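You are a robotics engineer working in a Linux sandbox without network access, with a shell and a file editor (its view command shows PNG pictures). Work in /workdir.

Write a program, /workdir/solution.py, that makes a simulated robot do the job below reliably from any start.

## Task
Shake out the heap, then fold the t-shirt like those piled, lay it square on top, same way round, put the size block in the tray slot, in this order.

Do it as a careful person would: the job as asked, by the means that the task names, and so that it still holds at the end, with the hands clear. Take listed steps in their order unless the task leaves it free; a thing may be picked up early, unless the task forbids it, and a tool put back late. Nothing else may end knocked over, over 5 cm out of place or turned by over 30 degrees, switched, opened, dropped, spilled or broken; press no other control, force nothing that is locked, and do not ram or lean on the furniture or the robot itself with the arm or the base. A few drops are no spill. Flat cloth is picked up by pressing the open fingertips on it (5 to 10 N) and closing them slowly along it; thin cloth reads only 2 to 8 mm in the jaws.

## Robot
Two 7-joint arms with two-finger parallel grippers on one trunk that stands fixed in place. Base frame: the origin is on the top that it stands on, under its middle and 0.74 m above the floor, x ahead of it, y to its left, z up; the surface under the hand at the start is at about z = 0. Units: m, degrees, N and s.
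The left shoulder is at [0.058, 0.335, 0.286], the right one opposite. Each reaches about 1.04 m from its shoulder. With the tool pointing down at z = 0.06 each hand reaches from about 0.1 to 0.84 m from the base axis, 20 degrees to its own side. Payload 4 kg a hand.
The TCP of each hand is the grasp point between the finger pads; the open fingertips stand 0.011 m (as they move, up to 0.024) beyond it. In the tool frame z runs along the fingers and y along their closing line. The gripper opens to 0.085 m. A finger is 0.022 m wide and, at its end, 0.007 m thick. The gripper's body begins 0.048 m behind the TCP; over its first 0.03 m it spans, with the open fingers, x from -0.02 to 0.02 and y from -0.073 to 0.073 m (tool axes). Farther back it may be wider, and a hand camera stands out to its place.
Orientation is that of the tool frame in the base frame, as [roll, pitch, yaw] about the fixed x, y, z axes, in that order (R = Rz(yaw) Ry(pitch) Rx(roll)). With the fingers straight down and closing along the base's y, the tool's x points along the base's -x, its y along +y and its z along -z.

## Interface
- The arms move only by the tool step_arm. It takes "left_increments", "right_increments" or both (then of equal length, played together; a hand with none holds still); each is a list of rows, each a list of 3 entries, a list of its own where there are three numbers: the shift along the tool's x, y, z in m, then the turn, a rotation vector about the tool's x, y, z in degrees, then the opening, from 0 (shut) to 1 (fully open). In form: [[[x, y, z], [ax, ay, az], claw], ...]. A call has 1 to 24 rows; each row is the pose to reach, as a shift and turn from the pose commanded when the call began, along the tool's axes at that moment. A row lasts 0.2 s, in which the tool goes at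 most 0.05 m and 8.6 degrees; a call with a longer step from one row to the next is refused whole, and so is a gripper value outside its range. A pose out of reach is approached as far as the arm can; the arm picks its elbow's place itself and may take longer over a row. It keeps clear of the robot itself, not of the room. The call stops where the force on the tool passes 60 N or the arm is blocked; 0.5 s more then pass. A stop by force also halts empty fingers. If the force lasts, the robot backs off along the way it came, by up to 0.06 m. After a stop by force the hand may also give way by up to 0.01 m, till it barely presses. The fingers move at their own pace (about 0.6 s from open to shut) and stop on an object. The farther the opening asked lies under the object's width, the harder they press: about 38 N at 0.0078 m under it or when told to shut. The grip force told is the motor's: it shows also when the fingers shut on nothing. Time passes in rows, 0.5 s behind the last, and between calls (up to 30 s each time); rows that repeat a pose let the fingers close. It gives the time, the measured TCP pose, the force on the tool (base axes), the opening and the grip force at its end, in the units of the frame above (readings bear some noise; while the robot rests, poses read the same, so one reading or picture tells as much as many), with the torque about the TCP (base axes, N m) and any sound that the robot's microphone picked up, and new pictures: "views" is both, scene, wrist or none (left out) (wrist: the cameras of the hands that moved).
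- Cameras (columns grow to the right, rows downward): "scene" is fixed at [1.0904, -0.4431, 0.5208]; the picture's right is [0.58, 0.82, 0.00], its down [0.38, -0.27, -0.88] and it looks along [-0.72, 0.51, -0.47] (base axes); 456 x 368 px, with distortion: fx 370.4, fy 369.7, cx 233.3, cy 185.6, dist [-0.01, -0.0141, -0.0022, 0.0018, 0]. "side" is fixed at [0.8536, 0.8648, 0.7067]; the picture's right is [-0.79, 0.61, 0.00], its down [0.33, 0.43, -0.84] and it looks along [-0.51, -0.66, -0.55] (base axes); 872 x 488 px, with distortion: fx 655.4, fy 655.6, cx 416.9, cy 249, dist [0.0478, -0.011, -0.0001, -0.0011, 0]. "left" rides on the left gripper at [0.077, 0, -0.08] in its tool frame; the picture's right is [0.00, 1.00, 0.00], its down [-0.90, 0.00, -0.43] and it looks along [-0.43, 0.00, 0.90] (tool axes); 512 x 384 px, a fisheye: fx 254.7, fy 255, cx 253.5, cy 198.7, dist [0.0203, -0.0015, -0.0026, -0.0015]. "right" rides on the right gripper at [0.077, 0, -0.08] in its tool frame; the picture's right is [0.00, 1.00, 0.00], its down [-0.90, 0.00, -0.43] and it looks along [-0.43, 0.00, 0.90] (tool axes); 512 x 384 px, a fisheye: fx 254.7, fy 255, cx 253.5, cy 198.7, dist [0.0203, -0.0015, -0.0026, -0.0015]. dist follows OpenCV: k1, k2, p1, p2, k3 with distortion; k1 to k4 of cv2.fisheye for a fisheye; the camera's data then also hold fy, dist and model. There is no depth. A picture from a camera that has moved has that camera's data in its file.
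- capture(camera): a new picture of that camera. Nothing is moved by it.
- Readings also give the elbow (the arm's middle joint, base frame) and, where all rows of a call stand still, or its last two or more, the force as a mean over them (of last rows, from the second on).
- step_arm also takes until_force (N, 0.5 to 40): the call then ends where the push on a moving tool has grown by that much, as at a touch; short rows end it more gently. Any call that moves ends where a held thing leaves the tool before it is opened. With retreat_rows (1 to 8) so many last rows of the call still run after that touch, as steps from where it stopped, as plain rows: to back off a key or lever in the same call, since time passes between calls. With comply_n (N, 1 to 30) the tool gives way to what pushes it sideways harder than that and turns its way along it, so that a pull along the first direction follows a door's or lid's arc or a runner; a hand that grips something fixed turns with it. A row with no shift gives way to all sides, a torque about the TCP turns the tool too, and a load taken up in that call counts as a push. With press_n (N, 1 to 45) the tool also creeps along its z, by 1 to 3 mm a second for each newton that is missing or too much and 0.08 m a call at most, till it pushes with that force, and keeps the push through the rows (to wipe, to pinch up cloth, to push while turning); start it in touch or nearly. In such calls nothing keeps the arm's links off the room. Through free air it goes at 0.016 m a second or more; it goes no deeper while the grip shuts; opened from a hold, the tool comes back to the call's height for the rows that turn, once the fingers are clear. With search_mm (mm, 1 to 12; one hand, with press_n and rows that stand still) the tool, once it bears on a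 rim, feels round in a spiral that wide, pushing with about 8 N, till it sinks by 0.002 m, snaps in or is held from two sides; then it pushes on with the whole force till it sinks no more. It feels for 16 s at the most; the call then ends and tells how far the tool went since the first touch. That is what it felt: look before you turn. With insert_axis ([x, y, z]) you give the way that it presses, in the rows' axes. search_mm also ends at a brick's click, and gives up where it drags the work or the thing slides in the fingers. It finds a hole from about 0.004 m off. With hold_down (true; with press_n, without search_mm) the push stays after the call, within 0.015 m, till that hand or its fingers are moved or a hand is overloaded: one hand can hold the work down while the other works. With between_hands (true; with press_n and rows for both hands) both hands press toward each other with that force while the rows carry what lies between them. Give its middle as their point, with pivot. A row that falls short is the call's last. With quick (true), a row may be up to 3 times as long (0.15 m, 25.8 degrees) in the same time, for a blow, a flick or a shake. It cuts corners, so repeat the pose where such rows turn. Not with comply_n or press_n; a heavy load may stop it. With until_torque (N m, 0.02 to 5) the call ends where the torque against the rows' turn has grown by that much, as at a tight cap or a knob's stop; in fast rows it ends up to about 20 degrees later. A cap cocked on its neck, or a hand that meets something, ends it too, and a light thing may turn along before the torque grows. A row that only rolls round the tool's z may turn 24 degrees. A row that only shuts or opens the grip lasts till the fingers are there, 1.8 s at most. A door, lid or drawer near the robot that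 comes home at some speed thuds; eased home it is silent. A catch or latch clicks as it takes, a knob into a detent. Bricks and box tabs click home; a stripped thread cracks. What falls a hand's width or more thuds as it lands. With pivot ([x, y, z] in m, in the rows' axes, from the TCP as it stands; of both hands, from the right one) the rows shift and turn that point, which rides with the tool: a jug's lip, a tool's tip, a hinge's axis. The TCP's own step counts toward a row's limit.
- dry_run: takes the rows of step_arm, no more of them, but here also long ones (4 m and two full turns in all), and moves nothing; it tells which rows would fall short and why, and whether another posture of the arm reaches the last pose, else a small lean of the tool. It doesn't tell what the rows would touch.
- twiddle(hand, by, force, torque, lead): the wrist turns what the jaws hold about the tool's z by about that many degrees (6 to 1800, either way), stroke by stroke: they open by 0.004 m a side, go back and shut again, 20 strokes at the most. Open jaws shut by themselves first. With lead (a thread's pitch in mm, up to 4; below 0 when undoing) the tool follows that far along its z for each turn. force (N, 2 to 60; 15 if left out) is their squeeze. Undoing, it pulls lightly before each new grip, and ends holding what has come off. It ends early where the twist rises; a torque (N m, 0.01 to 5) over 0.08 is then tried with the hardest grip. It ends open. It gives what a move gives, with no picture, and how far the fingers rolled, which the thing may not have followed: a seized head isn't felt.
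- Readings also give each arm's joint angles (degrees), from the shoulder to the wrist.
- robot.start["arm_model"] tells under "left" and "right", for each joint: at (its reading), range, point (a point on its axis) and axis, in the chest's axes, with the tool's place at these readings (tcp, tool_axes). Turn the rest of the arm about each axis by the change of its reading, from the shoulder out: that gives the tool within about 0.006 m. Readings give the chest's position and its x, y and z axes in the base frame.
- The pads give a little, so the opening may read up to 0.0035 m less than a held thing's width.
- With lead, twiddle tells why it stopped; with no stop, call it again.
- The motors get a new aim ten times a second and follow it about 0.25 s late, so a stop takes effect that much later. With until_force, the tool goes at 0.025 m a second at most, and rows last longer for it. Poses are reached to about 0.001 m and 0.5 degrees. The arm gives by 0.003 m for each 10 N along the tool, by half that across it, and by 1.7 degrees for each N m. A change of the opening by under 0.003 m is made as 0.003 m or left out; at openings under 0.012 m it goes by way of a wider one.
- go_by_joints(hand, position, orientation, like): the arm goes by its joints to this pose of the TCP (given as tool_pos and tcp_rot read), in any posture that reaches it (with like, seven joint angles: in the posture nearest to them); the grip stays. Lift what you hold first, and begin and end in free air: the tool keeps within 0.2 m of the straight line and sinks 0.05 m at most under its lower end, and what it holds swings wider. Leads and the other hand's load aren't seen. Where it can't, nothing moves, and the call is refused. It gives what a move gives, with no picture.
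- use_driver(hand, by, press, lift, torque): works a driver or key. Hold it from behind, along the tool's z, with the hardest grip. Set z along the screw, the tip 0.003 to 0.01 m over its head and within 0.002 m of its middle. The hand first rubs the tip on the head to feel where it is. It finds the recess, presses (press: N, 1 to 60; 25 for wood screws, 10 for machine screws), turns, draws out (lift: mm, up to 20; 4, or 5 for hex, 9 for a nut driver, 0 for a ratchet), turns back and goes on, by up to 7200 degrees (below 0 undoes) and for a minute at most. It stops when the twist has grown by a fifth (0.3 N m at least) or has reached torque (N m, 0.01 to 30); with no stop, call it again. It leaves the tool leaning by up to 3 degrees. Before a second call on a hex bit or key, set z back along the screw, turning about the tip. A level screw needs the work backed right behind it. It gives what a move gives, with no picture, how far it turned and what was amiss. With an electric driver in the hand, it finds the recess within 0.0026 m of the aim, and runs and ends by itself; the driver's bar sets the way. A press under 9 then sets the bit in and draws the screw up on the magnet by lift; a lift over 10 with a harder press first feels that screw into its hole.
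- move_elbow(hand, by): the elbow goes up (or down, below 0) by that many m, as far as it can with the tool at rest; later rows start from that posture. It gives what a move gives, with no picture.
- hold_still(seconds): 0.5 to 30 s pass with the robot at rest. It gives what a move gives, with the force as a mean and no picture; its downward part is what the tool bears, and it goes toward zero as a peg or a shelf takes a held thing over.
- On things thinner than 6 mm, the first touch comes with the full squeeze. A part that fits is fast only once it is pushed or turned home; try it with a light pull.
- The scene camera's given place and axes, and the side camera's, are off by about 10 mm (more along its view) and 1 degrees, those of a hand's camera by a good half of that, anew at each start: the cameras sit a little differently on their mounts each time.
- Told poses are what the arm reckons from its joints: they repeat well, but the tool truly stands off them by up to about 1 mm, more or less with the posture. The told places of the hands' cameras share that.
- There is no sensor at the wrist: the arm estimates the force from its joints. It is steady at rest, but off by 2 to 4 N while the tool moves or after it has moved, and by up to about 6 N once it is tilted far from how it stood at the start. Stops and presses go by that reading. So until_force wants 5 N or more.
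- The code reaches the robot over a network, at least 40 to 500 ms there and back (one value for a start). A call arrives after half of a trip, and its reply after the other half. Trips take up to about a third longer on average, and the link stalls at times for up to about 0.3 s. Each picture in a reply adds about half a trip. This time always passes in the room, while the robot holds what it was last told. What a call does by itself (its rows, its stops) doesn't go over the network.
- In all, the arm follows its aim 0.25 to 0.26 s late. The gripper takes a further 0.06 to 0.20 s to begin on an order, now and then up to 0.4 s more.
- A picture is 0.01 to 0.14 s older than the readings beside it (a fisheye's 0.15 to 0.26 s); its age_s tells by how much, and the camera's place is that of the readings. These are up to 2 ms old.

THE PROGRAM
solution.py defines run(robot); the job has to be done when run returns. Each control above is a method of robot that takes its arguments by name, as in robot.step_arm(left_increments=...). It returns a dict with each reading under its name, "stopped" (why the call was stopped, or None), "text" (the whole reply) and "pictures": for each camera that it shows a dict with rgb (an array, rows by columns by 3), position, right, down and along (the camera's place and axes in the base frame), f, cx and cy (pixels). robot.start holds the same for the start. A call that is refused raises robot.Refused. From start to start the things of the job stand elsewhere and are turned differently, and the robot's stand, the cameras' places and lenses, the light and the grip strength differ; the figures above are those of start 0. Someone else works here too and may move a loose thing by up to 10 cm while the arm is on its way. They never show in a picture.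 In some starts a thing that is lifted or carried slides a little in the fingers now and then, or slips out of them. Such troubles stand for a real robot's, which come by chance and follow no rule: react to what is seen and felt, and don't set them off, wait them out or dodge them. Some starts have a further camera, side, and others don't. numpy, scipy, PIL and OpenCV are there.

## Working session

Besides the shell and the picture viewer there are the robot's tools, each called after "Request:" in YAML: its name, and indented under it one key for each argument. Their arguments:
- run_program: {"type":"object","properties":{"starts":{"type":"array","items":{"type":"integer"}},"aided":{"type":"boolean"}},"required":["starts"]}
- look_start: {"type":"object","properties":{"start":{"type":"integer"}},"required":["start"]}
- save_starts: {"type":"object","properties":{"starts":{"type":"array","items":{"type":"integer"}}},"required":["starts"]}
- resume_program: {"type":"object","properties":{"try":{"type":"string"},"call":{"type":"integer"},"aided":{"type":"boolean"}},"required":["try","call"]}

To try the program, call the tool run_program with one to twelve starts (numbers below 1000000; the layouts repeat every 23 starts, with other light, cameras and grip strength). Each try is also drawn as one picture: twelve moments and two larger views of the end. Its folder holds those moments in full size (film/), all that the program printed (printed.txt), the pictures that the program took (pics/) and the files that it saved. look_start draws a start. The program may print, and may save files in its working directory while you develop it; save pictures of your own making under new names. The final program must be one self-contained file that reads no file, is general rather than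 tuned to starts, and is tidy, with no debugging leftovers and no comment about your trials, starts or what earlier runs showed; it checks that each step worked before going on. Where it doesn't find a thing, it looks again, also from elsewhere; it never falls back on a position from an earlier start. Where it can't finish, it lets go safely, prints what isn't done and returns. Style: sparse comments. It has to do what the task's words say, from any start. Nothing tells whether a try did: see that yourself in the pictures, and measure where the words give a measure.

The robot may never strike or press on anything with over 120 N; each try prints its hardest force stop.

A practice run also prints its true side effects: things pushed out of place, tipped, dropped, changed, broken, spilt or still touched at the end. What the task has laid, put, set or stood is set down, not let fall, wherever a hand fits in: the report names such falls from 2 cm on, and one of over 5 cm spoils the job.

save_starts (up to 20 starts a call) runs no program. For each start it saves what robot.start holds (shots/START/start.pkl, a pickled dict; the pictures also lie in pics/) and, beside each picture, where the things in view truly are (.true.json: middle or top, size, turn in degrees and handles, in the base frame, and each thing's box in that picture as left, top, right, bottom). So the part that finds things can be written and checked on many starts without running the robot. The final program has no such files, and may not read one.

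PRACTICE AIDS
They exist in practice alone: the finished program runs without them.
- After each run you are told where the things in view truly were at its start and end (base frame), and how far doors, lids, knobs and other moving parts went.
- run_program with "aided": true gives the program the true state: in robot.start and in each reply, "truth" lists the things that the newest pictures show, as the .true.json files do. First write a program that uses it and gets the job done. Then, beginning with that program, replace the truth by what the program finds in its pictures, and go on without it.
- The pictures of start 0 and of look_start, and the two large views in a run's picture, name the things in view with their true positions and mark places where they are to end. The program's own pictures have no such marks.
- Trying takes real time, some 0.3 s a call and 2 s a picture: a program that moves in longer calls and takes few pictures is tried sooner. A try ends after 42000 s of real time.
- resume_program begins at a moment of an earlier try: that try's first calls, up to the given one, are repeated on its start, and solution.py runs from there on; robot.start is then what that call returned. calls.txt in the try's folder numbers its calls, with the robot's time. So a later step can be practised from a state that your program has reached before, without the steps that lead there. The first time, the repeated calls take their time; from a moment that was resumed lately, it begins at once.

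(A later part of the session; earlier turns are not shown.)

```bash
cd /workdir && ls src dev runs && wc -l src/*.py && cat src/g_shirt.py
```

```text
dev:
dry.py
e1.py
e2.py
e3.py
fake.py
grid.py
lg.py
lib0.py
lib1.py
lib2.py
mont.py
p1.py
p2.py
p3.py
p4.py
p5.py
seen.py
sh.py
src.py
src_010
summ.py
summ2.py
t1.py
util.py
v10.py
v11.py
v12.py
v13.py
v5.py
v6.py
v7.py
v8.py
v9.py

runs:
003_start0
004_start0
004_start12
004_start13
004_start23
005_start0
005_start1
005_start12
005_start13
005_start15
005_start17
005_start2
005_start22
005_start6
005_start7
005_start8
005_start9
006_start1
007_start8
008_start6
008_start9
009_start1
009_start12
009_start13
009_start15
009_start16
009_start19
009_start20
009_start21
009_start22
009_start6
009_start7
009_start9
010_start0
010_start1
010_start12
010_start13
010_start15
010_start17
010_start19
010_start2
010_start22
010_start5
010_start7
010_start9

src:
a_base.py
b_view.py
c_find.py
d_arms.py
e_cell.py
f_handling.py
g_shirt.py
h_block.py
x1.py
x2.py
x3.py
z_dev.py
  128 src/a_base.py
   65 src/b_view.py
  188 src/c_find.py
  232 src/d_arms.py
   90 src/e_cell.py
   80 src/f_handling.py
  151 src/g_shirt.py
  119 src/h_block.py
   18 src/x1.py
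   53 src/x2.py
   40 src/x3.py
   53 src/z_dev.py
 1217 total


# ---------------------------------------------------------------- shaking the shirt out

class Spreading(ClothHands):
    """From a heap to the shirt lying flat on its back."""

    HOLD, HOLD_ACROSS, STRETCH = 0.11, True, 0.006

    def __init__(self, cell):
        super().__init__(cell)
        corners = cell.tray.world(TRAY_HALF * [(1, 1), (1, -1), (-1, 1), (-1, -1)])
        self.lane = max(corners[:, 1].max() + 0.27, 0.0)

    def grab(self, cloth):
        """Take the shirt by its middle with the left hand."""
        for _ in range(3):
            if len(cloth.points) * cloth.grid.step ** 2 > 0.05:
                break
            pose = self.arms.choose([{"left": np.r_[cloth.centre, 0.076, 0]}])[0]["left"]
            self.move(2.3, left=at(pose[:2], 0.17, pose[3], 0.8, pose[4:6]))
            self.arms.move(left=[np.r_[pose[:6], 0.8], at(claw=0), at()])
            if self.arms.holds("left"):
                self.holding = ["left"]
                return
            before, cloth = cloth.centre, self.see(cloth.centre, 0.04)
            if norm(cloth.centre - before) < 0.015:
                break
        middle = cloth.points[cloth.depth(cloth.points).argmax()]
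        self.take({"left": Frame(middle, easy_yaw("left", middle) + 90)}, z=0.006)

    def trail(self, hand, length):
        """Let the shirt hang from this hand and draw it out on the table; the other hand takes its far tip."""
        other, side = OTHER[hand], SIDE[hand]
        end = self.lane + side * 0.25
        self.move(2.3, **{hand: [at(z=0.22), at((0.4, end - side * length), length + 0.026)], other: [at(z=0.3), self.cell.rest(other)]})
        around = np.array([0.41, end - side * 0.7 * length])
        self.move(**{hand: [at((0.4, end - side * (length - 0.08)), length - 0.024), at((0.4, end), 0.046)],
                     other: [at(), self.cell.viewpoint(other, around - (0, side * 0.1), 0.45)]})
        cloth = find_cloth(self.cell.snap(other), self.cell.table, self.cell.tray, around)
        require(cloth, "the trailed shirt was not seen")
        self.take_tip(other, cloth, cloth.farthest(self.arms.pose(hand)[:2]))

    def take_tip(self, hand, cloth, tip):
        inwards = cloth.inwards(tip)
        self.take({hand: Frame(tip + 0.018 * inwards, heading(inwards) + 90)})

    def shake_and_lay(self, first, last, length, half):
        """Lift the shirt in both hands, shake it and draw it onto the table from the first frame to the last."""
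        z, middle = length + 0.03, Frame(np.array([0.42, self.lane + 0.02]), last.angle)
        way = np.sign(first.local(last.origin)[0])
        up, down = (middle.moved(0.07), z + 0.05), (middle.moved(-0.04), z - 0.03)
        self.carry([(self.span()[0], 0.12), (middle, z)], half, 1.8)
        self.carry([up, up, down, down, up, up, (first, z), (first, z)], half, 2.3)
        self.carry([(first.moved(way * 0.05), z - 0.05), (last, 0.018)], half)
        self.release(HANDS, way * 0.015 * ray(last.angle))

    def open_up(self):
        """With one end in the right hand, find the opposite corner and lay the shirt out between the two."""
        self.trail("right", 0.45)
        first = Frame(np.array([0.22, self.lane]), 0.0)
        self.shake_and_lay(first, first.moved(0.4), 0.32, self.span()[1] + 0.007)
        return self.see(first.world((0.27, -0.03)))

    def is_face_up(self, neck):
        view = self.cell.look("left", neck.world((-0.03, 0)), 0.26)
        return collar_strength(view, neck, 0.004) > 0.008

    def lay_flat(self, cloth, neck, left_side):
        """Take the shirt by its shoulders, shake it and lay it on its back, the collar towards the robot."""
        hold = np.array([np.interp(self.HOLD, *HALF_OUTLINE[3:7].T[::-1]) - 0.019, self.HOLD])
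        grips = {hand: neck.moved(*hold * (1, SIDE[hand] * left_side), SIDE[hand] * left_side * 22 + 90 * (not self.HOLD_ACROSS)) for hand in HANDS}
        goal = self.find_room(cloth, (both_sides(HALF_OUTLINE) + (LENGTH / 2, 0)) * (-1, 0.9), Frame(np.array([0.44, 0.05]), 18))
        first, last, length = goal.moved(LENGTH / 2 + 0.04), goal.moved(-LENGTH / 2 - hold[0]), LENGTH + hold[0]
        self.take(grips, [(first, length), (last, 0.02)])
        self.shake_and_lay(first, last, length, hold[1] + self.STRETCH)
        return self.see(goal.origin), goal.moved(-LENGTH / 2, 0, 180)

    def run(self):
        """Gives the flat shirt and its neck."""
        cloth = self.see(np.array([0.38, 0.47]), 0.04)
        for _ in range(5):
            neck, miss = cloth.fit(TOP_EDGE)
            if miss > 0.0035:
                self.grab(cloth)
                self.trail("left", 0.33)
                self.release(["left"], opening=0.7)
                cloth = self.open_up()
                continue
            left_side = -1 if self.is_face_up(neck) else 1
            if abs(nearest(neck.angle + 90 * (1 - left_side), 0)) > 75:
                self.take_tip("right", cloth, cloth.nearest(neck.world(HALF_OUTLINE[6] * (1, -left_side))))
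                cloth = self.open_up()
                continue
            cloth, neck = self.lay_flat(cloth, neck, left_side)
            neck, miss = cloth.fit(np.r_[NECK_EDGE, HEM_EDGE], neck)
            if self.is_flat(cloth, neck, miss):
                return cloth, neck
        raise Trouble("the shirt could not be laid flat")

    def is_flat(self, cloth, neck, miss):
        return miss < 0.006 and self.is_face_up(neck)


# ---------------------------------------------------------------- folding and stacking

class Folding(ClothHands):
    WIDTH, FOLDED = 0.186, 0.217
    IN_PADS = 0.017  # so much of a pinched crease is between the fingers

    def fold_sides(self, cloth, neck, opening=0.5, press=7, low=0.1, drag=0.03, apex=0.16, lean=0.0, shift=0.0):
        """Lift the shirt along one side's crease, so that this side hangs behind the front.

        Laid down one way and then back, the front comes to lie over both sides. Gives the strip and its neck.
        """
        half, hem = self.WIDTH / 2, cloth.fit(HEM_EDGE, neck)[0]
        neck = cloth.fit(NECK_EDGE, neck)[0]
        grips = {"right": neck.moved(-0.027, half, 90), "left": hem.moved(0.018 - LENGTH, half, 90)}
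        turn = -half - self.WIDTH + self.IN_PADS + low + shift
        outline = both_sides(np.array([(0.11, 0), (0.11, 0.22), (min(turn, -0.12), 0.22), (min(turn, -0.12), 0)]))
        goal = self.find_room(cloth, outline, Frame(np.array([0.46, 0.0]), -60))
        down = [(goal.moved(turn + 0.37 - low + drag), 0.37), (goal.moved(turn), low)]
        back = [(goal.moved(-half), apex), (goal.moved(half - 0.015), 0.02)]
        self.take(grips, down + back[1:], 0.004, opening, press)
        start, reach = self.span()
        reach += 0.003
        self.carry([(start, 0.12), down[0]], reach, 1.5)
        self.carry([(down[0][0], z) for z in (0.42, 0.42, 0.36, 0.36, 0.42, 0.42, 0.37, 0.37, 0.37, 0.37, 0.37)], reach, 2)
        self.carry(down[1:], reach, 0.7)
        self.carry(back[:1], reach, 0.7)
        self.carry(back[1:], reach, 0.6, -lean)
        self.release(HANDS, 0.02 * ray(goal.angle), 0.3)
        strip, neck = self.see(goal.origin, 0.008, 0.48), goal.moved(0, -reach - 0.024, -90)
        return strip, strip.fit(NECK_EDGE, neck)[0]

    def stack(self, strip, neck, opening=0.5, press=7, drag=0.02, lean=0.0, inset=0.025):
        """Lift the strip across its middle, which folds it in half, and draw it onto the pile."""
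        box, size = box_around(strip.points)
        along = Frame(neck.origin, nearest(box.angle, neck.angle, 180) + 180).moved(self.FOLDED)
        local = along.local(strip.points)
        across = local[np.abs(local[:, 0]) < 0.015, 1]
        grips = {"left": along.moved(0, across.max() - inset), "right": along.moved(0, across.min() + inset)}
        last = self.cell.pile.moved(-0.112 + 0.012, 0, 180)
        length = self.FOLDED - self.IN_PADS + 0.014
        first, z = last.moved(-length - drag), PILE_Z + length + 0.02
        self.take(grips, [(first, z), (last, PILE_Z + 0.025)], 0.006, opening, press)
        start, half = self.span()
        self.carry([(start, 0.1), (start, z)], half + 0.002, 0.8)
        self.carry([(first, z)] * 3, half + 0.002)
        self.carry([(first.moved(0.02), z - 0.025), (last, PILE_Z + 0.025)], half + 0.002, 0.6, -lean)
        self.release(HANDS, 0.02 * ray(last.angle), 0.35)
```

```bash
cd /workdir && cat src/x3.py && cat src/f_handling.py && cat src/z_dev.py
```

```text
# hold, across | opening, press, low, drag, apex, lean | opening, press, drag, lean, inset
VAR={0:((0.11,1),(0.5,7,0.16,0.0,0.165,0),(0.5,7,0.02,0,0.025)),
     1:((0.11,0),(0.5,10,0.10,0.02,0.16,0),(0.7,10,0.02,0,0.025)),
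     2:((0.125,1),(0.5,7,0.03,0.03,0.16,0),(0.5,10,0.05,25,0.025)),
     5:((0.125,0),(0.7,7,0.03,0.03,0.12,0),(0.7,7,0.0,0,0.035)),
     7:((0.10,1),(0.5,10,0.10,0.0,0.12,25),(0.5,10,0.02,0,0.018)),
     9:((0.11,1),(0.4,10,0.14,0.02,0.15,25),(0.7,10,0.05,0,0.025)),
     12:((0.10,0),(0.5,7,0.03,0.03,0.14,25),(0.6,7,0.05,0,0.025)),
     15:((0.125,1),(0.7,10,0.10,0.02,0.14,0),(0.5,7,0.0,25,0.035)),
     17:((0.11,0),(0.4,7,0.06,0.03,0.16,25),(0.85,10,0.02,25,0.025)),
     19:((0.135,1),(0.5,10,0.16,0.02,0.165,25),(0.5,10,0.02,0,0.025)),
     22:((0.11,1),(0.5,7,0.10,0.02,0.14,0),(0.4,10,0.05,0,0.018)),
     13:((0.125,0),(0.6,10,0.06,0.0,0.14,0),(0.7,7,0.02,0,0.035))}
def watch(tag,kw):
    if 'press_n' in kw: return ('side',) if len(kw)>2 else ()
    if tag.startswith('carry<fold_sides'): return ('side','scene')
    if tag.startswith('carry<shake') and kw.get('quick') and len(kw['left_increments'])>9: return ('side',)
    if tag.startswith('carry<stack'): return ('scene','side')
    return ()
def run(robot):
    k=which(robot); spy=Spy(robot); cell=Cell(spy); A=spy.arms=cell.arms; spy.watch=watch; spy.limit=7800
    hold,sides,st=VAR[k]
    try:
        cell.survey(); spy.log('tray',cell.tray,'pile',cell.pile,cell.pile_size,'block',cell.block,'mount',cell.mount['right']*1000,cell.mount['left']*1000)
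        _pickle.dump((cell.table,cell.bare,tuple(cell.tray),tuple(cell.pile),cell.mount),open('maps.pkl','wb'))
        S=Spreading(cell); S.HOLD,S.HOLD_ACROSS=hold
        def flat(cloth,neck,miss):
            spy.tell('flat'); spy.log('neck',neck,miss); return miss<0.012
        S.is_flat=flat
        for _ in range(3):
            try: cloth,neck=S.run(); break
            except Trouble as e: spy.log('TROUBLE',e); print(e); S.release(HANDS)
        F=Folding(cell)
        strip,neck=F.fold_sides(cloth,neck,*sides); spy.tell('strip'); spy.log('strip',neck,box_around(strip.points))
        F.stack(strip,neck,*st)
        cell.look('right',cell.pile.origin,0.4); spy.capture(camera='scene'); spy.capture(camera='side'); spy.tell('stacked'); print('done')
    except Exception:
        spy.log(_tb.format_exc()); print('EXC')
    spy.dump()


# ---------------------------------------------------------------- handling cloth

class ClothHands:
    def __init__(self, cell):
        self.cell, self.arms = cell, cell.arms
        self.holding = []

    def see(self, xy, z=0.006, distance=0.55):
        """The shirt, from above."""
        cell = self.cell
        places = [(0.42, 0.35), (0.42, 0.0), (0.42, 0.65)]
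        for _ in range(5):
            view = cell.look("left", xy + 0.07 * distance * unit(xy - SHOULDER["left"]), distance)
            cloth = find_cloth(view, cell.table, cell.tray, xy, z)
            if cloth and norm(cloth.centre - xy) < 0.11:
                return cloth
            if not cloth and not places:
                break
            xy = cloth.centre if cloth else np.array(places.pop(0))
        raise Trouble("the shirt was not found")

    def find_room(self, cloth, outline, wish):
        """The frame near the wished one in which this outline has the table to itself."""
        cell = self.cell
        free = ROOM.closed(cell.bare | cloth.view.mask("table", ROOM, 0.0) | (cloth.depth(ROOM.xy) > -0.015), 0.01)
        free &= (cell.table > 0) & (box_distance(cell.tray.local(ROOM.xy), TRAY_HALF) > 0)
        if cell.block:
            free &= box_distance(cell.block.local(ROOM.xy), BLOCK[:2] / 2) > 0.01
        room, outline = ROOM.depth(free), resample(outline, 0.02)

        def cost(frame):
            tight = max(0.03 - ROOM.sample(room, frame.world(outline), -1).min(), 0)
            return 15 * tight + norm((frame.origin - wish.origin) * (2, 1)) + abs(frame.angle - wish.angle) / 200

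        return min((Frame(wish.origin + (x, y), wish.angle + turn) for x in np.arange(-0.05, 0.08, 0.01)
                    for y in np.arange(-0.045, 0.35, 0.015) for turn in (-10, 0, 10)), key=cost)

    def move(self, pace=1.0, **ways):
        require(self.arms.move(pace, **ways), "an arm was stopped")
        require(all(map(self.arms.holds, self.holding)), "the shirt slipped from the fingers")

    def take(self, grips, stops=(), z=0.004, opening=0.5, press=7):
        """Pinch the cloth at these frames, closing along their x, with the wrists turned to suit the stops to come."""
        for hand in set(HANDS) - set(grips) - set(self.holding):
            if norm(self.arms.pose(hand)[:2] - grips[OTHER[hand]].origin) < 0.45:
                self.move(2.3, **{hand: self.cell.rest(hand)})
        stages = [{hand: np.r_[grip.origin, z, 0] for hand, grip in grips.items()}]
        for frame, height in stops:
            line = grips["left"].origin - grips["right"].origin
            turn = nearest(frame.angle + 90 - heading(line), 0)
            stages.append({hand: np.r_[frame.world((0, SIDE[hand] * norm(line) / 2)), height, turn] for hand in HANDS})
        poses, _ = self.arms.choose(stages, {hand: grip.angle for hand, grip in grips.items()})
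        self.arms.pinch(poses, opening, press)
        self.holding += list(grips)
        require(all(map(self.arms.holds, self.holding)), "the pinch caught no cloth")

    def release(self, hands, onwards=(0.0, 0.0), opening=0.4):
        """Open, brush on a little so that the pinched cloth falls flat, and rise."""
        self.holding = [hand for hand in self.holding if hand not in hands]
        ways = {}
        for hand in hands:
            pose = self.arms.pose(hand)
            brushed = np.r_[pose[:2] + onwards, pose[2] + 0.003, pose[3:6], opening]
            clear = back_off(brushed, 0.045)
            ways[hand] = [at(claw=opening), at(), brushed, clear, at(z=max(clear[2], 0.135), lean=pose[4:6])]
        self.arms.move(**ways)

    def span(self):
        """The frame midway between the hands, with the left one on its left, and half their distance."""
        left, right = self.arms.pair()[:, :2]
        return Frame((left + right) / 2, heading(left - right) - 90), norm(left - right) / 2

    def carry(self, stops, half, pace=1.0, lean=0.0):
        """Take both hands through these (frame, height), half to each side of the frame; they end with this lean."""
        start = self.span()[0].angle
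        self.move(pace, **{hand: [at(frame.world((0, SIDE[hand] * half)), z, self.arms.pose(hand)[3] + nearest(frame.angle - start, 0),
                                     lean=lean * (k == len(stops) - 1) * ray(frame.angle)) for k, (frame, z) in enumerate(stops)]
                           for hand in HANDS})

# ======== practice harness ========
import time as _time, pickle as _pickle, sys as _sys, traceback as _tb
np.set_printoptions(precision=3, suppress=True, linewidth=200)
class Spy:
    def __init__(s, robot):
        s.robot=robot; s.start=robot.start; s.Refused=robot.Refused; s.r=robot.start
        s.f=open('log.txt','w'); s.n=0; s.t0=_time.time(); s.shots=[]; s.truth=robot.start.get('truth'); s.arms=None
    def who(s):
        f=_sys._getframe(2); names=[]
        while f and len(names)<3:
            if f.f_code.co_name not in('play','move','snap','<lambda>','<listcomp>','<genexpr>','call','run','main'): names.append(f.f_code.co_name)
            f=f.f_back
        return '<'.join(names[:2])
    def log(s,*a): print('[%d|%.1f|%.0f]'%(s.n,s.r['t'],_time.time()-s.t0),*a,file=s.f,flush=True)
    def __getattr__(s,name):
        def call(**kw):
            tag=s.who(); r=getattr(s.robot,name)(**kw); s.n+=1
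            if name=='dry_run': return r
            if r.get('truth') is not None and r.get('pictures'): s.truth=r['truth']
            if 't' in r: s.r=r
            if name=='capture':
                c=kw['camera']; s.shots.append(dict(tag=tag,cam=c,pic=r['pictures'][c],truth=s.truth,n=s.n,pair=s.arms.pair() if s.arms else None)); s.log('capture',c,tag,'#%d'%(len(s.shots)-1))
                return r
            rows=max(len(kw.get(h+'_increments',())) for h in HANDS)
            s.log(name if name!='step_arm' else '',tag,'(%d)'%rows,{k:v for k,v in kw.items() if k in('quick','press_n','until_force')} or '',(r['stopped'] or '')[:150],[l[:200] for l in r['text'].split('\n') if ':' not in l[:24] and 'allow a turn' not in l and not l.startswith('stopped')] or '')
            if s.arms:
                s.arms.state=r
                for h in HANDS:
                    if h+'_increments' in kw or kw.get('hand')==h:
                        print('      ',h[0],np.round(s.arms.pose(h),3).tolist(),'F',r[h+'_ft_force'],'w',r[h+'_gripper_width'],'j',np.round(r[h+'_joint angles']).astype(int).tolist(),file=s.f,flush=True)
            if name=='step_arm':
                for cam in s.watch(tag,kw):
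                    try: q=s.robot.capture(camera=cam); s.n+=1
                    except Exception: continue
                    if q.get('truth') is not None: s.truth=q['truth']
                    s.shots.append(dict(tag='w:'+tag,cam=cam,pic=q['pictures'][cam],truth=s.truth,n=s.n,pair=s.arms.pair())); s.log('watch',cam,'#%d'%(len(s.shots)-1))
                if _time.time()-s.t0>s.limit: s.limit=1e9; raise TimeoutError
            return r
        return call
    limit=1e9
    def watch(s,tag,kw): return ()
    def tell(s,tag=''):
        x=s.thing('orange club t-shirt'); s.log('TRUTH',tag,x and {k:v for k,v in x.items() if k not in('name','box')}); s.dump()
    def dump(s): _pickle.dump(s.shots,open('shots.pkl','wb'))
    def thing(s,name):
        for T in [x['truth'] for x in s.shots[::-1]]+[s.start.get('truth')]:
            for x in T or ():
                if x['name']==name: return x
def which(robot):
    p=robot.start['left_tool_pos']
    return min(STARTS,key=lambda k:np.abs(np.array(STARTS[k])-p).sum())
STARTS= {0: [0.4202, 0.6242, 0.3153], 1: [0.4425, 0.5938, 0.2784], 2: [0.4624, 0.5318, 0.3555], 3: [0.3779, 0.4682, 0.3587], 4: [0.4295, 0.618, 0.3079], 5: [0.3978, 0.504, 0.2855], 6: [0.4101, 0.2081, 0.3095], 7: [0.4567, 0.0523, 0.3743], 8: [0.4461, 0.4774, 0.3491], 9: [0.4457, 0.441, 0.2718], 10: [0.4974, 0.4381, 0.2675], 11: [0.3979, 0.4256, 0.3387], 12: [0.4529, 0.0787, 0.3181], 13: [0.5007, 0.2119, 0.2717], 14: [0.4436, 0.4398, 0.3303], 15: [0.4, 0.4824, 0.3402], 16: [0.3844, 0.4951, 0.3615], 17: [0.4144, 0.6281, 0.2821], 18: [0.3609, 0.4555, 0.3503], 19: [0.4901, 0.4232, 0.3024], 20: [0.3685, 0.5077, 0.3395], 21: [0.4018, 0.4884, 0.2966], 22: [0.4994, 0.5185, 0.3106], 23: [0.4718, 0.4886, 0.3033], 24: [0.4215, 0.6237, 0.2968], 25: [0.411, 0.4879, 0.2919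], 26: [0.5025, 0.5768, 0.2779], 27: [0.4324, 0.4541, 0.3694], 28: [0.451, 0.6019, 0.3016], 29: [0.4368, 0.1439, 0.3098], 30: [0.4565, 0.0513, 0.375], 31: [0.4295, 0.3334, 0.273], 32: [0.4598, 0.4262, 0.3708], 33: [0.4288, 0.4571, 0.3425], 34: [0.4906, 0.56, 0.3103], 35: [0.4522, 0.0832, 0.3242], 36: [0.457, 0.2947, 0.3615], 37: [0.523, 0.5482, 0.2676], 38: [0.4474, 0.4395, 0.3557], 39: [0.4003, 0.4823, 0.3202]}
```

```bash
cd /workdir && cat src/a_base.py src/b_view.py src/d_arms.py
```

```text
"""Shake out a t-shirt, fold it, lay it on its pile and put the size block in the tray's slot."""
from collections import namedtuple

import cv2
import numpy as np
from scipy import ndimage
from scipy.optimize import least_squares
from scipy.spatial.transform import Rotation

HANDS = ("left", "right")
OTHER = {"left": "right", "right": "left"}
SIDE = {"left": 1, "right": -1}
SHOULDER = {"left": np.array([0.06, 0.33]), "right": np.array([0.06, -0.33])}
SHOULDER_Z, UPPER_ARM, FOREARM, HAND = 0.286, 0.4208, 0.3143, 0.3335
TIP = 0.024  # shut fingertips beyond the TCP
MAST = np.array([0.0, 0.0])

TRAY_HALF, TRAY_Z = np.array([0.1625, 0.125]), 0.014
SLOT_OFFSET, SLOT_Z = 0.134, 0.004
PILE_Z = 0.046
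BLOCK = np.array([0.09, 0.034, 0.022])

# Half the shirt's outline, from the back of the neck: (towards the collar, to the side).
HALF_OUTLINE = np.array([
    (0.0, 0.0), (0.003, 0.03), (0.014, 0.051), (0.002, 0.065), (-0.029, 0.141), (-0.056, 0.2),
    (-0.096, 0.255), (-0.175, 0.197), (-0.165, 0.157), (-0.42, 0.155), (-0.42, 0.0)])
LENGTH, HALF_WIDTH = 0.42, 0.155


class Trouble(Exception):
    """A step did not work."""


def require(condition, complaint):
    if not condition:
        raise Trouble(complaint)


# ---------------------------------------------------------------- plane geometry

def norm(v):
    return np.linalg.norm(v, axis=-1)


def unit(v):
    return np.asarray(v, float) / (norm(v) + 1e-12)


def heading(v):
    return np.degrees(np.arctan2(v[1], v[0]))


def ray(angle):
    return np.array([np.cos(np.radians(angle)), np.sin(np.radians(angle))])


def nearest(angle, to, period=360.0):
    return angle + period * np.round((to - angle) / period)


class Frame(namedtuple("Frame", "origin angle")):
    """A place and a direction on the table."""

    def world(self, points):
        return self.origin + np.asarray(points, float) @ np.array([ray(self.angle), ray(self.angle + 90)])

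    def local(self, points):
        return (points - self.origin) @ np.array([ray(self.angle), ray(self.angle + 90)]).T

    def moved(self, along=0.0, across=0.0, turn=0.0):
        return Frame(self.world((along, across)), self.angle + turn)


def box_around(points):
    """The smallest rectangle: its frame, along the long side, and its size."""
    centre, size, angle = cv2.minAreaRect(np.float32(points * 1000))
    if size[0] < size[1]:
        size, angle = size[::-1], angle + 90
    return Frame(np.array(centre) / 1000, angle), np.array(size) / 1000


def box_distance(local, half, radius=0.0):
    d = np.abs(local) - half + radius
    return norm(np.maximum(d, 0)) + np.minimum(d.max(-1), 0) - radius


def resample(line, step):
    s = np.r_[0, np.cumsum(norm(np.diff(line, axis=0)))]
    t = np.linspace(0, s[-1], int(s[-1] / step) + 2)
    return np.stack([np.interp(t, s, c) for c in line.T], -1)


class Grid:
    """A square map around a place on the table."""

    def __init__(self, centre, half, step):
        self.corner, self.step = np.asarray(centre) - half, step
        t = np.arange(0, 2 * half, step)
        self.xy = self.corner + np.stack(np.meshgrid(t, t, indexing="ij"), -1)

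    def sample(self, image, points, outside=0.0):
        index = np.moveaxis((points - self.corner) / self.step, -1, 0)
        return ndimage.map_coordinates(image, index, order=1, cval=outside)

    def depth(self, mask):
        """Signed distance to the mask's edge, positive inside."""
        return (ndimage.distance_transform_edt(mask) - ndimage.distance_transform_edt(~mask)
                - np.where(mask, 0.5, -0.5)) * self.step

    def opened(self, mask, radius):
        return cv2.morphologyEx(np.uint8(mask), cv2.MORPH_OPEN, self._disc(radius)) > 0

    def closed(self, mask, radius):
        return cv2.morphologyEx(np.uint8(mask), cv2.MORPH_CLOSE, self._disc(radius)) > 0

    def _disc(self, radius):
        return cv2.getStructuringElement(cv2.MORPH_ELLIPSE, (2 * max(1, round(radius / self.step)) + 1,) * 2)

    def blobs(self, mask, least):
        """Connected parts of at least this area, the largest first."""
        _, labels, stats, _ = cv2.connectedComponentsWithStats(np.uint8(mask), connectivity=4)
        areas = stats[1:, cv2.CC_STAT_AREA] * self.step ** 2
        return [labels == i + 1 for i in np.argsort(-areas) if areas[i] >= least]

    def hull(self, mask):
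        out = np.zeros(mask.shape, np.uint8)
        return cv2.fillConvexPoly(out, cv2.convexHull(cv2.findNonZero(np.uint8(mask))), 1) > 0


# ---------------------------------------------------------------- pictures

class View:
    """A hand camera's picture, with its colours taken relative to the table's."""

    def __init__(self, picture, mount=np.zeros(6)):
        self.picture, self.mount = picture, mount
        rgb = cv2.GaussianBlur(picture["rgb"].astype(np.float32), (0, 0), 0.7) + 3
        level = np.log(rgb[..., 1])
        rough = cv2.blur(np.abs(level - cv2.GaussianBlur(level, (0, 0), 3)), (7, 7))
        red, green, blue = np.moveaxis(rgb, -1, 0)
        plain = (rough < 0.02) & (green > 70) & (green > 0.8 * red) & (blue > 0.55 * red) & (blue < 0.96 * green)
        self.rgb = rgb / (np.median(rgb[plain], axis=0) if plain.sum() > 500 else np.float32([200, 185, 145]))
        self.rough = rough

    def pose(self, mount=None):
        mount = self.mount if mount is None else mount
        axes = np.array([self.picture[k] for k in ("right", "down", "along")]).T
        return self.picture["position"] + axes @ mount[:3], axes @ Rotation.from_rotvec(mount[3:]).as_matrix()

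    def _bend(self, t):
        k = self.picture["dist"]
        return 1 + k[0] * t ** 2 + k[1] * t ** 4 + k[2] * t ** 6 + k[3] * t ** 8

    def pixels(self, xy, z):
        p = self.picture
        position, axes = self.pose()
        v = (np.concatenate([xy, np.full(xy.shape[:-1] + (1,), z)], -1) - position) @ axes
        r = norm(v[..., :2]) + 1e-9
        t = np.arctan2(r, v[..., 2])
        uv = v[..., :2] * (t * self._bend(t) / r)[..., None] * (p["f"], p["fy"]) + (p["cx"], p["cy"])
        rows, columns = self.rgb.shape[:2]
        return uv, (t < 1.05) & (uv > 2).all(-1) & (uv < (columns - 3, rows - 3)).all(-1)

    def places(self, uv, z, mount=None):
        p = self.picture
        d = (uv - (p["cx"], p["cy"])) / (p["f"], p["fy"])
        t = r = norm(d) + 1e-9
        for _ in range(4):
            t = r / self._bend(t)
        position, axes = self.pose(mount)
        rays = np.c_[d * (np.sin(t) / r)[:, None], np.cos(t)] @ axes.T
        return position[:2] + rays[:, :2] * ((z - position[2]) / rays[:, 2:])

    def plan(self, grid, z, image=None):
        """The picture as seen from above at height z; zero where it shows nothing."""
        uv, seen = self.pixels(grid.xy, z)
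        out = cv2.remap(np.float32(self.rgb if image is None else image), np.float32(uv), None, cv2.INTER_LINEAR)
        out[~seen] = 0
        return out

    def colour(self, kind):
        red, green, blue = np.moveaxis(self.rgb, -1, 0)
        if kind == "cloth":
            return (blue < 0.6 * red) & (green < 0.85 * red) & (red > 0.2)
        if kind == "tray":
            return (blue > 1.3 * red) & (blue > green) & (green > 1.05 * red) & (blue > 0.13) & (red < 0.8)
        if kind == "label":
            return (blue > 1.055 * green) & (blue > 0.8) & (red > 0.68 * blue)
        return (np.abs(np.log(blue / red)) < 0.12) & (np.abs(np.log(green / red)) < 0.07) & (green > 0.5) & (self.rough < 0.035)

    def mask(self, kind, grid, z):
        return self.plan(grid, z, self.colour(kind)) > 0.5


# ---------------------------------------------------------------- the arms
# A hand's pose is (x, y, z of the shut fingertips, yaw, lean x, lean y, opening); the lean is
# the angle from straight down, in the direction that the fingers point. Pairs are (left, right).

# The hand as balls (x, y, z in the tool's axes from the fingertips, radius): fingers, knuckles,
# palm, camera, the bar above the camera, wrist.
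HAND_BALLS = np.array([
    (0, 0, -0.045, 0.028), (0, 0.04, -0.095, 0.026), (0, -0.04, -0.095, 0.026), (0, 0, -0.14, 0.044),
    (0.078, 0, -0.12, 0.024), (0.058, 0.03, -0.178, 0.022), (0.058, -0.03, -0.178, 0.022),
    (0, 0, -0.2, 0.046), (0, 0, -0.265, 0.048), (0, 0, -HAND, 0.058)])
RADII = np.r_[HAND_BALLS[:, 3], [0.05] * 3, [0.06] * 5]
# The robot's fixed parts as (frame, half size, height).
FIXED = [(Frame(np.array([-0.02, 0.0]), 0), np.array([0.078, 0.033]), 0.105),
         (Frame(np.array([-0.03, 0.0]), 0), np.array([0.04, 0.02]), 1.0),
         *((Frame(foot, 0), np.array([0.045, 0.045]), 0.33) for foot in SHOULDER.values())]
MARGIN = 0.012


def tool_axes(pose):
    flat = np.reshape(pose, (-1, pose.shape[-1]))
    tilt = Rotation.from_rotvec(np.c_[flat[:, 5], -flat[:, 4], 0 * flat[:, 0]], degrees=True)
    spin = Rotation.from_rotvec(flat[:, 3:4] * (0, 0, 1), degrees=True)
    return ((tilt * spin).as_matrix() * (-1, 1, -1)).reshape(pose.shape[:-1] + (3, 3))


def easy_yaw(hand, xy):
    """The yaw at which the last joint stands in the middle of its range."""
    return heading(np.moveaxis(xy - SHOULDER[hand], -1, 0)) - 180


def arm_model(hand, pose):
    """The arm's balls with its elbow up, and by how much the pose lies beyond its joints' reach."""
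    axes = tool_axes(pose)
    balls = pose[..., None, :3] + HAND_BALLS[:, :3] @ np.swapaxes(axes, -1, -2)
    shoulder, wrist = np.r_[SHOULDER[hand], SHOULDER_Z], balls[..., -1, :]
    span = norm(wrist - shoulder)[..., None]
    line = (wrist - shoulder) / span
    up = (0, 0, 1) - line * line[..., 2:]
    along = np.minimum((UPPER_ARM ** 2 - FOREARM ** 2 + span ** 2) / (2 * span), UPPER_ARM)
    elbow = shoulder + along * line + np.sqrt(UPPER_ARM ** 2 - along ** 2) * up / norm(up)[..., None]
    links = [wrist + t * (elbow - wrist) for t in (0.25, 0.5, 0.75, 1)] + [elbow + t * (shoulder - elbow) for t in (0.25, 0.5, 0.75, 1)]
    bend = np.sum((wrist - elbow) * axes[..., 2], -1) / FOREARM
    beyond = np.stack([span[..., 0] - 0.715, 0.265 - span[..., 0], 0.17 - norm(wrist[..., :2] - SHOULDER[hand]),
                       (-0.3 - bend) / 4], -1)
    return np.concatenate([balls, np.stack(links, -2)], -2), np.maximum(beyond, 0)


def strains(pair, boxes):
    """All that is wrong with a pair of poses, in metres."""
    (left, far_left), (right, far_right) = (arm_model(hand, pair[..., i, :]) for i, hand in enumerate(HANDS))
    squares = np.sum(left ** 2, -1)[..., None] + np.sum(right ** 2, -1)[..., None, :] - 2 * left @ np.swapaxes(right, -1, -2)
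    overlap = RADII[:, None] + RADII + MARGIN - np.sqrt(np.maximum(squares, 0))
    hands = np.concatenate([arm[..., :len(HAND_BALLS), :] for arm in (left, right)], -2)
    gaps = [hands[..., 2]] + [norm(np.maximum(np.stack([box_distance(frame.local(hands[..., :2]), half), hands[..., 2] - top], -1), 0))
                              for frame, half, top in boxes]
    touch = np.tile(HAND_BALLS[:, 3], 2) + 0.006 - np.min(gaps, axis=0)
    return np.concatenate([far_left, far_right, norm(np.maximum(overlap, 0)), np.maximum(touch, 0)], -1)


def relax(pairs, boxes, moving=(1, 1), level=0.0):
    """Lean the hands from these poses just as far as reach and clearance ask; also gives what that costs.

    Where level is 1 the fingers' closing line is kept level.
    """
    wish, pairs = pairs[..., 4:6].copy(), pairs.copy()
    closing = np.stack([-np.sin(np.radians(pairs[..., 3])), np.cos(np.radians(pairs[..., 3]))], -1)
    level = np.asarray(level, float)[..., None]

    def misses(p):
        lean = p[..., 4:6] - wish
        return np.concatenate([lean.reshape(lean.shape[:-2] + (4,)) / 15, np.sum(lean * closing, -1) * level,
                               strains(p, boxes) / 0.002], -1)

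    nudges = np.zeros((5,) + (1,) * (pairs.ndim - 2) + pairs.shape[-2:])
    for k in range(4):
        nudges[k + 1, ..., k // 2, 4 + k % 2] = 0.2 * moving[k // 2]
    for limit in (15, 15, 15, 10, 8, 5, 3, 2, 1):
        r = misses(pairs + nudges)
        if np.abs(r[0]).max() < 1e-6:
            break
        slope = np.moveaxis((r[1:] - r[0]) / 0.2, 0, -2)
        change = -np.linalg.solve(slope @ np.swapaxes(slope, -1, -2) + 0.002 * np.eye(4), slope @ r[0][..., None])[..., 0]
        change *= np.minimum(1, limit / (norm(change)[..., None] + 1e-9))
        pairs[..., 4:6] += change.reshape(wish.shape)
    return pairs, np.sum(misses(pairs) ** 2, -1)


def at(xy=(None, None), z=None, yaw=None, claw=None, lean=(None, None)):
    """A waypoint. What is left out stays as it is; the lean is then the least that will do."""
    return np.array([*xy, z, yaw, *lean, claw], float)


class Arms:
    def __init__(self, robot):
        self.robot, self.state = robot, robot.start
        self.claw = {hand: min(1.0, self.width(hand) / 0.085) * (self.width(hand) > 0.02) for hand in HANDS}
        self.boxes = list(FIXED)

    def width(self, hand):
        return self.state[hand + "_gripper_width"]

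    def holds(self, hand):
        return self.claw[hand] == 0 and self.width(hand) > 0.001

    def axes(self, hand):
        return Rotation.from_euler("xyz", self.state[hand + "_tcp_rot"], degrees=True).as_matrix()

    def pose(self, hand):
        axes = self.axes(hand)
        tip = self.state[hand + "_tool_pos"] + TIP * axes[:, 2]
        lean = unit(axes[:2, 2]) * np.degrees(np.arccos(np.clip(-axes[2, 2], -1, 1)))
        yaw = heading(Rotation.from_rotvec([lean[1], -lean[0], 0], degrees=True).inv().apply(-axes[:, 0]))
        wrist = tip[:2] - HAND * axes[:2, 2]
        yaw = nearest(yaw, easy_yaw(hand, wrist) - SIDE[hand] * self.state[hand + "_joint angles"][6])
        return np.r_[tip, yaw, lean, self.claw[hand]]

    def pair(self):
        return np.array([self.pose(hand) for hand in HANDS])

    def play(self, rows, hands, **options):
        for first in range(0, len(rows), 24):
            call = {}
            for hand in hands:
                path, axes = rows[first:first + 24, HANDS.index(hand)], self.axes(hand)
                goals = tool_axes(path)
                shifts = (path[:, :3] - TIP * goals[..., 2] - self.state[hand + "_tool_pos"]) @ axes
                turns = Rotation.from_matrix(axes.T @ goals).as_rotvec(degrees=True)
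                call[hand + "_increments"] = [[s.tolist(), t.tolist(), float(np.clip(c, 0, 1))] for s, t, c in zip(shifts, turns, path[:, 6])]
                self.claw[hand] = path[-1, 6]
            self.state = self.robot.step_arm(**call, **options)
            if self.state["stopped"]:
                return False
        return True

    def route(self, ways, pace):
        """Rows through the waypoints; pace 1 is the most that a plain row may do."""
        moving = [hand in ways for hand in HANDS]
        corners = [self.pair()]
        for k in range(max(map(len, ways.values()))):
            goal = np.array([ways[hand][k] if k < len(ways.get(hand, ())) else at() for hand in HANDS])
            shifted = ~np.isnan(goal[:, :3]).all(1)
            goal[shifted, 4:6] = np.nan_to_num(goal[shifted, 4:6])
            corners.append(np.where(np.isnan(goal), corners[-1], goal))
            if shifted.any():
                corners[-1] = relax(corners[-1], self.boxes, shifted)[0]
        corners = np.array(corners)
        t = np.linspace(0, 1, 9)[:, None, None]
        legs = corners[:-1, None] + t * np.diff(corners, axis=0)[:, None]
        legs[:, 1:-1] = relax(legs[:, 1:-1], self.boxes, moving)[0]
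        rows = []
        for leg in legs:
            step = np.diff(leg, axis=0)
            turn = 1.06 * norm(step[..., 3:6])
            effort = np.maximum((norm(step[..., :3]) + TIP * np.radians(norm(step[..., 4:6]))) / 0.048, turn / 8.3).max(1) / pace
            done = np.r_[0, np.cumsum(effort + 1e-6)]
            marks = np.linspace(0, done[-1], int(np.ceil(done[-1])) + 1)[1:]
            rows.append(np.stack([np.interp(marks, done, column) for column in leg.reshape(9, -1).T], -1))
        return np.concatenate(rows).reshape(-1, 2, 7)

    def move(self, pace=1.0, until_force=None, **ways):
        """Move the named hands through their waypoints together; says whether nothing stopped them."""
        ways = {hand: np.atleast_2d(way) for hand, way in ways.items()}
        options = {"until_force": until_force} if until_force else {"quick": True} if pace > 1 else {}
        return self.play(self.route(ways, pace), list(ways), **options)

    def unwind(self, hand, xy, z):
        """Go there by the joints, into the posture with the elbow up and the camera outwards."""
        pair = self.pair()
        i = HANDS.index(hand)
        pair[i] = at(xy, z, -180, 1, (0, 0))
        pose = relax(pair, self.boxes, np.eye(2)[i])[0][i]
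        axes, balls = tool_axes(pose), arm_model(hand, pose)[0]
        wrist, elbow = balls[len(HAND_BALLS) - 1], balls[len(HAND_BALLS) + 3]
        outwards = easy_yaw(hand, wrist[:2]) + 180
        slopes = [np.degrees(np.arctan2(link[:2] @ ray(outwards), link[2]))
                  for link in (elbow - np.r_[SHOULDER[hand], SHOULDER_Z], wrist - elbow, axes[:, 2])]
        like = [-SIDE[hand] * outwards, slopes[0], 0, slopes[1] - slopes[0], 0, (slopes[2] - slopes[1]) % 360, SIDE[hand] * outwards]
        try:
            self.state = self.robot.go_by_joints(hand=hand, position=(pose[:3] - TIP * axes[:, 2]).tolist(), like=np.array(like).tolist(),
                                                 orientation=Rotation.from_matrix(axes).as_euler("xyz", degrees=True).tolist())
        except self.robot.Refused:
            self.move(2, **{hand: pose})

    def pinch(self, poses, opening, press):
        """Press the open fingertips on the cloth and close them along it."""
        ways = {}
        for hand, pose in poses.items():
            start = back_off(np.r_[pose[:6], opening], 0.002 + 0.011 * np.tan(np.radians(norm(pose[4:6]))))
            near = back_off(start, 0.035)
            ways[hand] = [at(near[:2], pose[2] + 0.11, near[3], opening, near[4:6]), near, start]
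        self.move(2.3, **{hand: way[:2] for hand, way in ways.items()})
        self.move(**{hand: way[2] for hand, way in ways.items()})
        rows = np.tile(self.pair(), (9, 1, 1))
        rows[:, :, 6] = opening * np.array([1, 1, 1, 1, 0.75, 0.5, 0.25, 0, 0])[:, None]
        self.play(rows, list(poses), press_n=press)

    def choose(self, stages, closing=None, level=(1,), yaws=None):
        """The best poses at the first of some stages, and what they cost.

        A stage gives each hand that takes part its (x, y, z, turn since the first stage).
        closing gives the direction in which a hand's fingers had best close.
        """
        hands = list(stages[0])
        options = []
        for hand in HANDS:
            if hand not in hands:
                options.append([(self.pose(hand)[3], 0.0)])
                continue
            ease = np.array([easy_yaw(hand, stage[hand][:2]) - stage[hand][3] for stage in stages])
            wanted = closing[hand] - 90 if closing else 0.0
            tried = np.arange(-540, 90, yaws or 22.5) + wanted % (yaws or 22.5)
            twist = np.abs(tried[:, None] - ease).max(1)
            cost = (twist / 100) ** 2 + np.maximum(twist - 150, 0) + 10 * bool(closing) * np.sin(np.radians(tried - wanted)) ** 2
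            options.append([(tried[k], cost[k]) for k in np.argsort(cost)[:9]])
        combos = np.array([(left, right) for left in options[0] for right in options[1]])
        pairs = np.tile(self.pair(), (len(combos), len(stages), 1, 1))
        for hand in hands:
            i = HANDS.index(hand)
            pairs[:, :, i, :4] = [stage[hand] for stage in stages]
            pairs[:, :, i, 3] += combos[:, i, :1]
            pairs[:, :, i, 4:6] = 0
        flat = np.r_[level, np.zeros(len(stages) - len(level))]
        pairs, cost = relax(pairs, self.boxes, [hand in hands for hand in HANDS], flat)
        cost = cost[:, 0] + cost[:, 1:].sum(1) * 0.3 + combos[..., 1].sum(1)
        return {hand: pairs[cost.argmin(), 0, HANDS.index(hand)] for hand in hands}, cost.min()


def back_off(pose, distance):
    """The pose drawn back along the fingers."""
    return np.r_[pose[:3] - distance * tool_axes(pose)[:, 2], pose[3:]]
```

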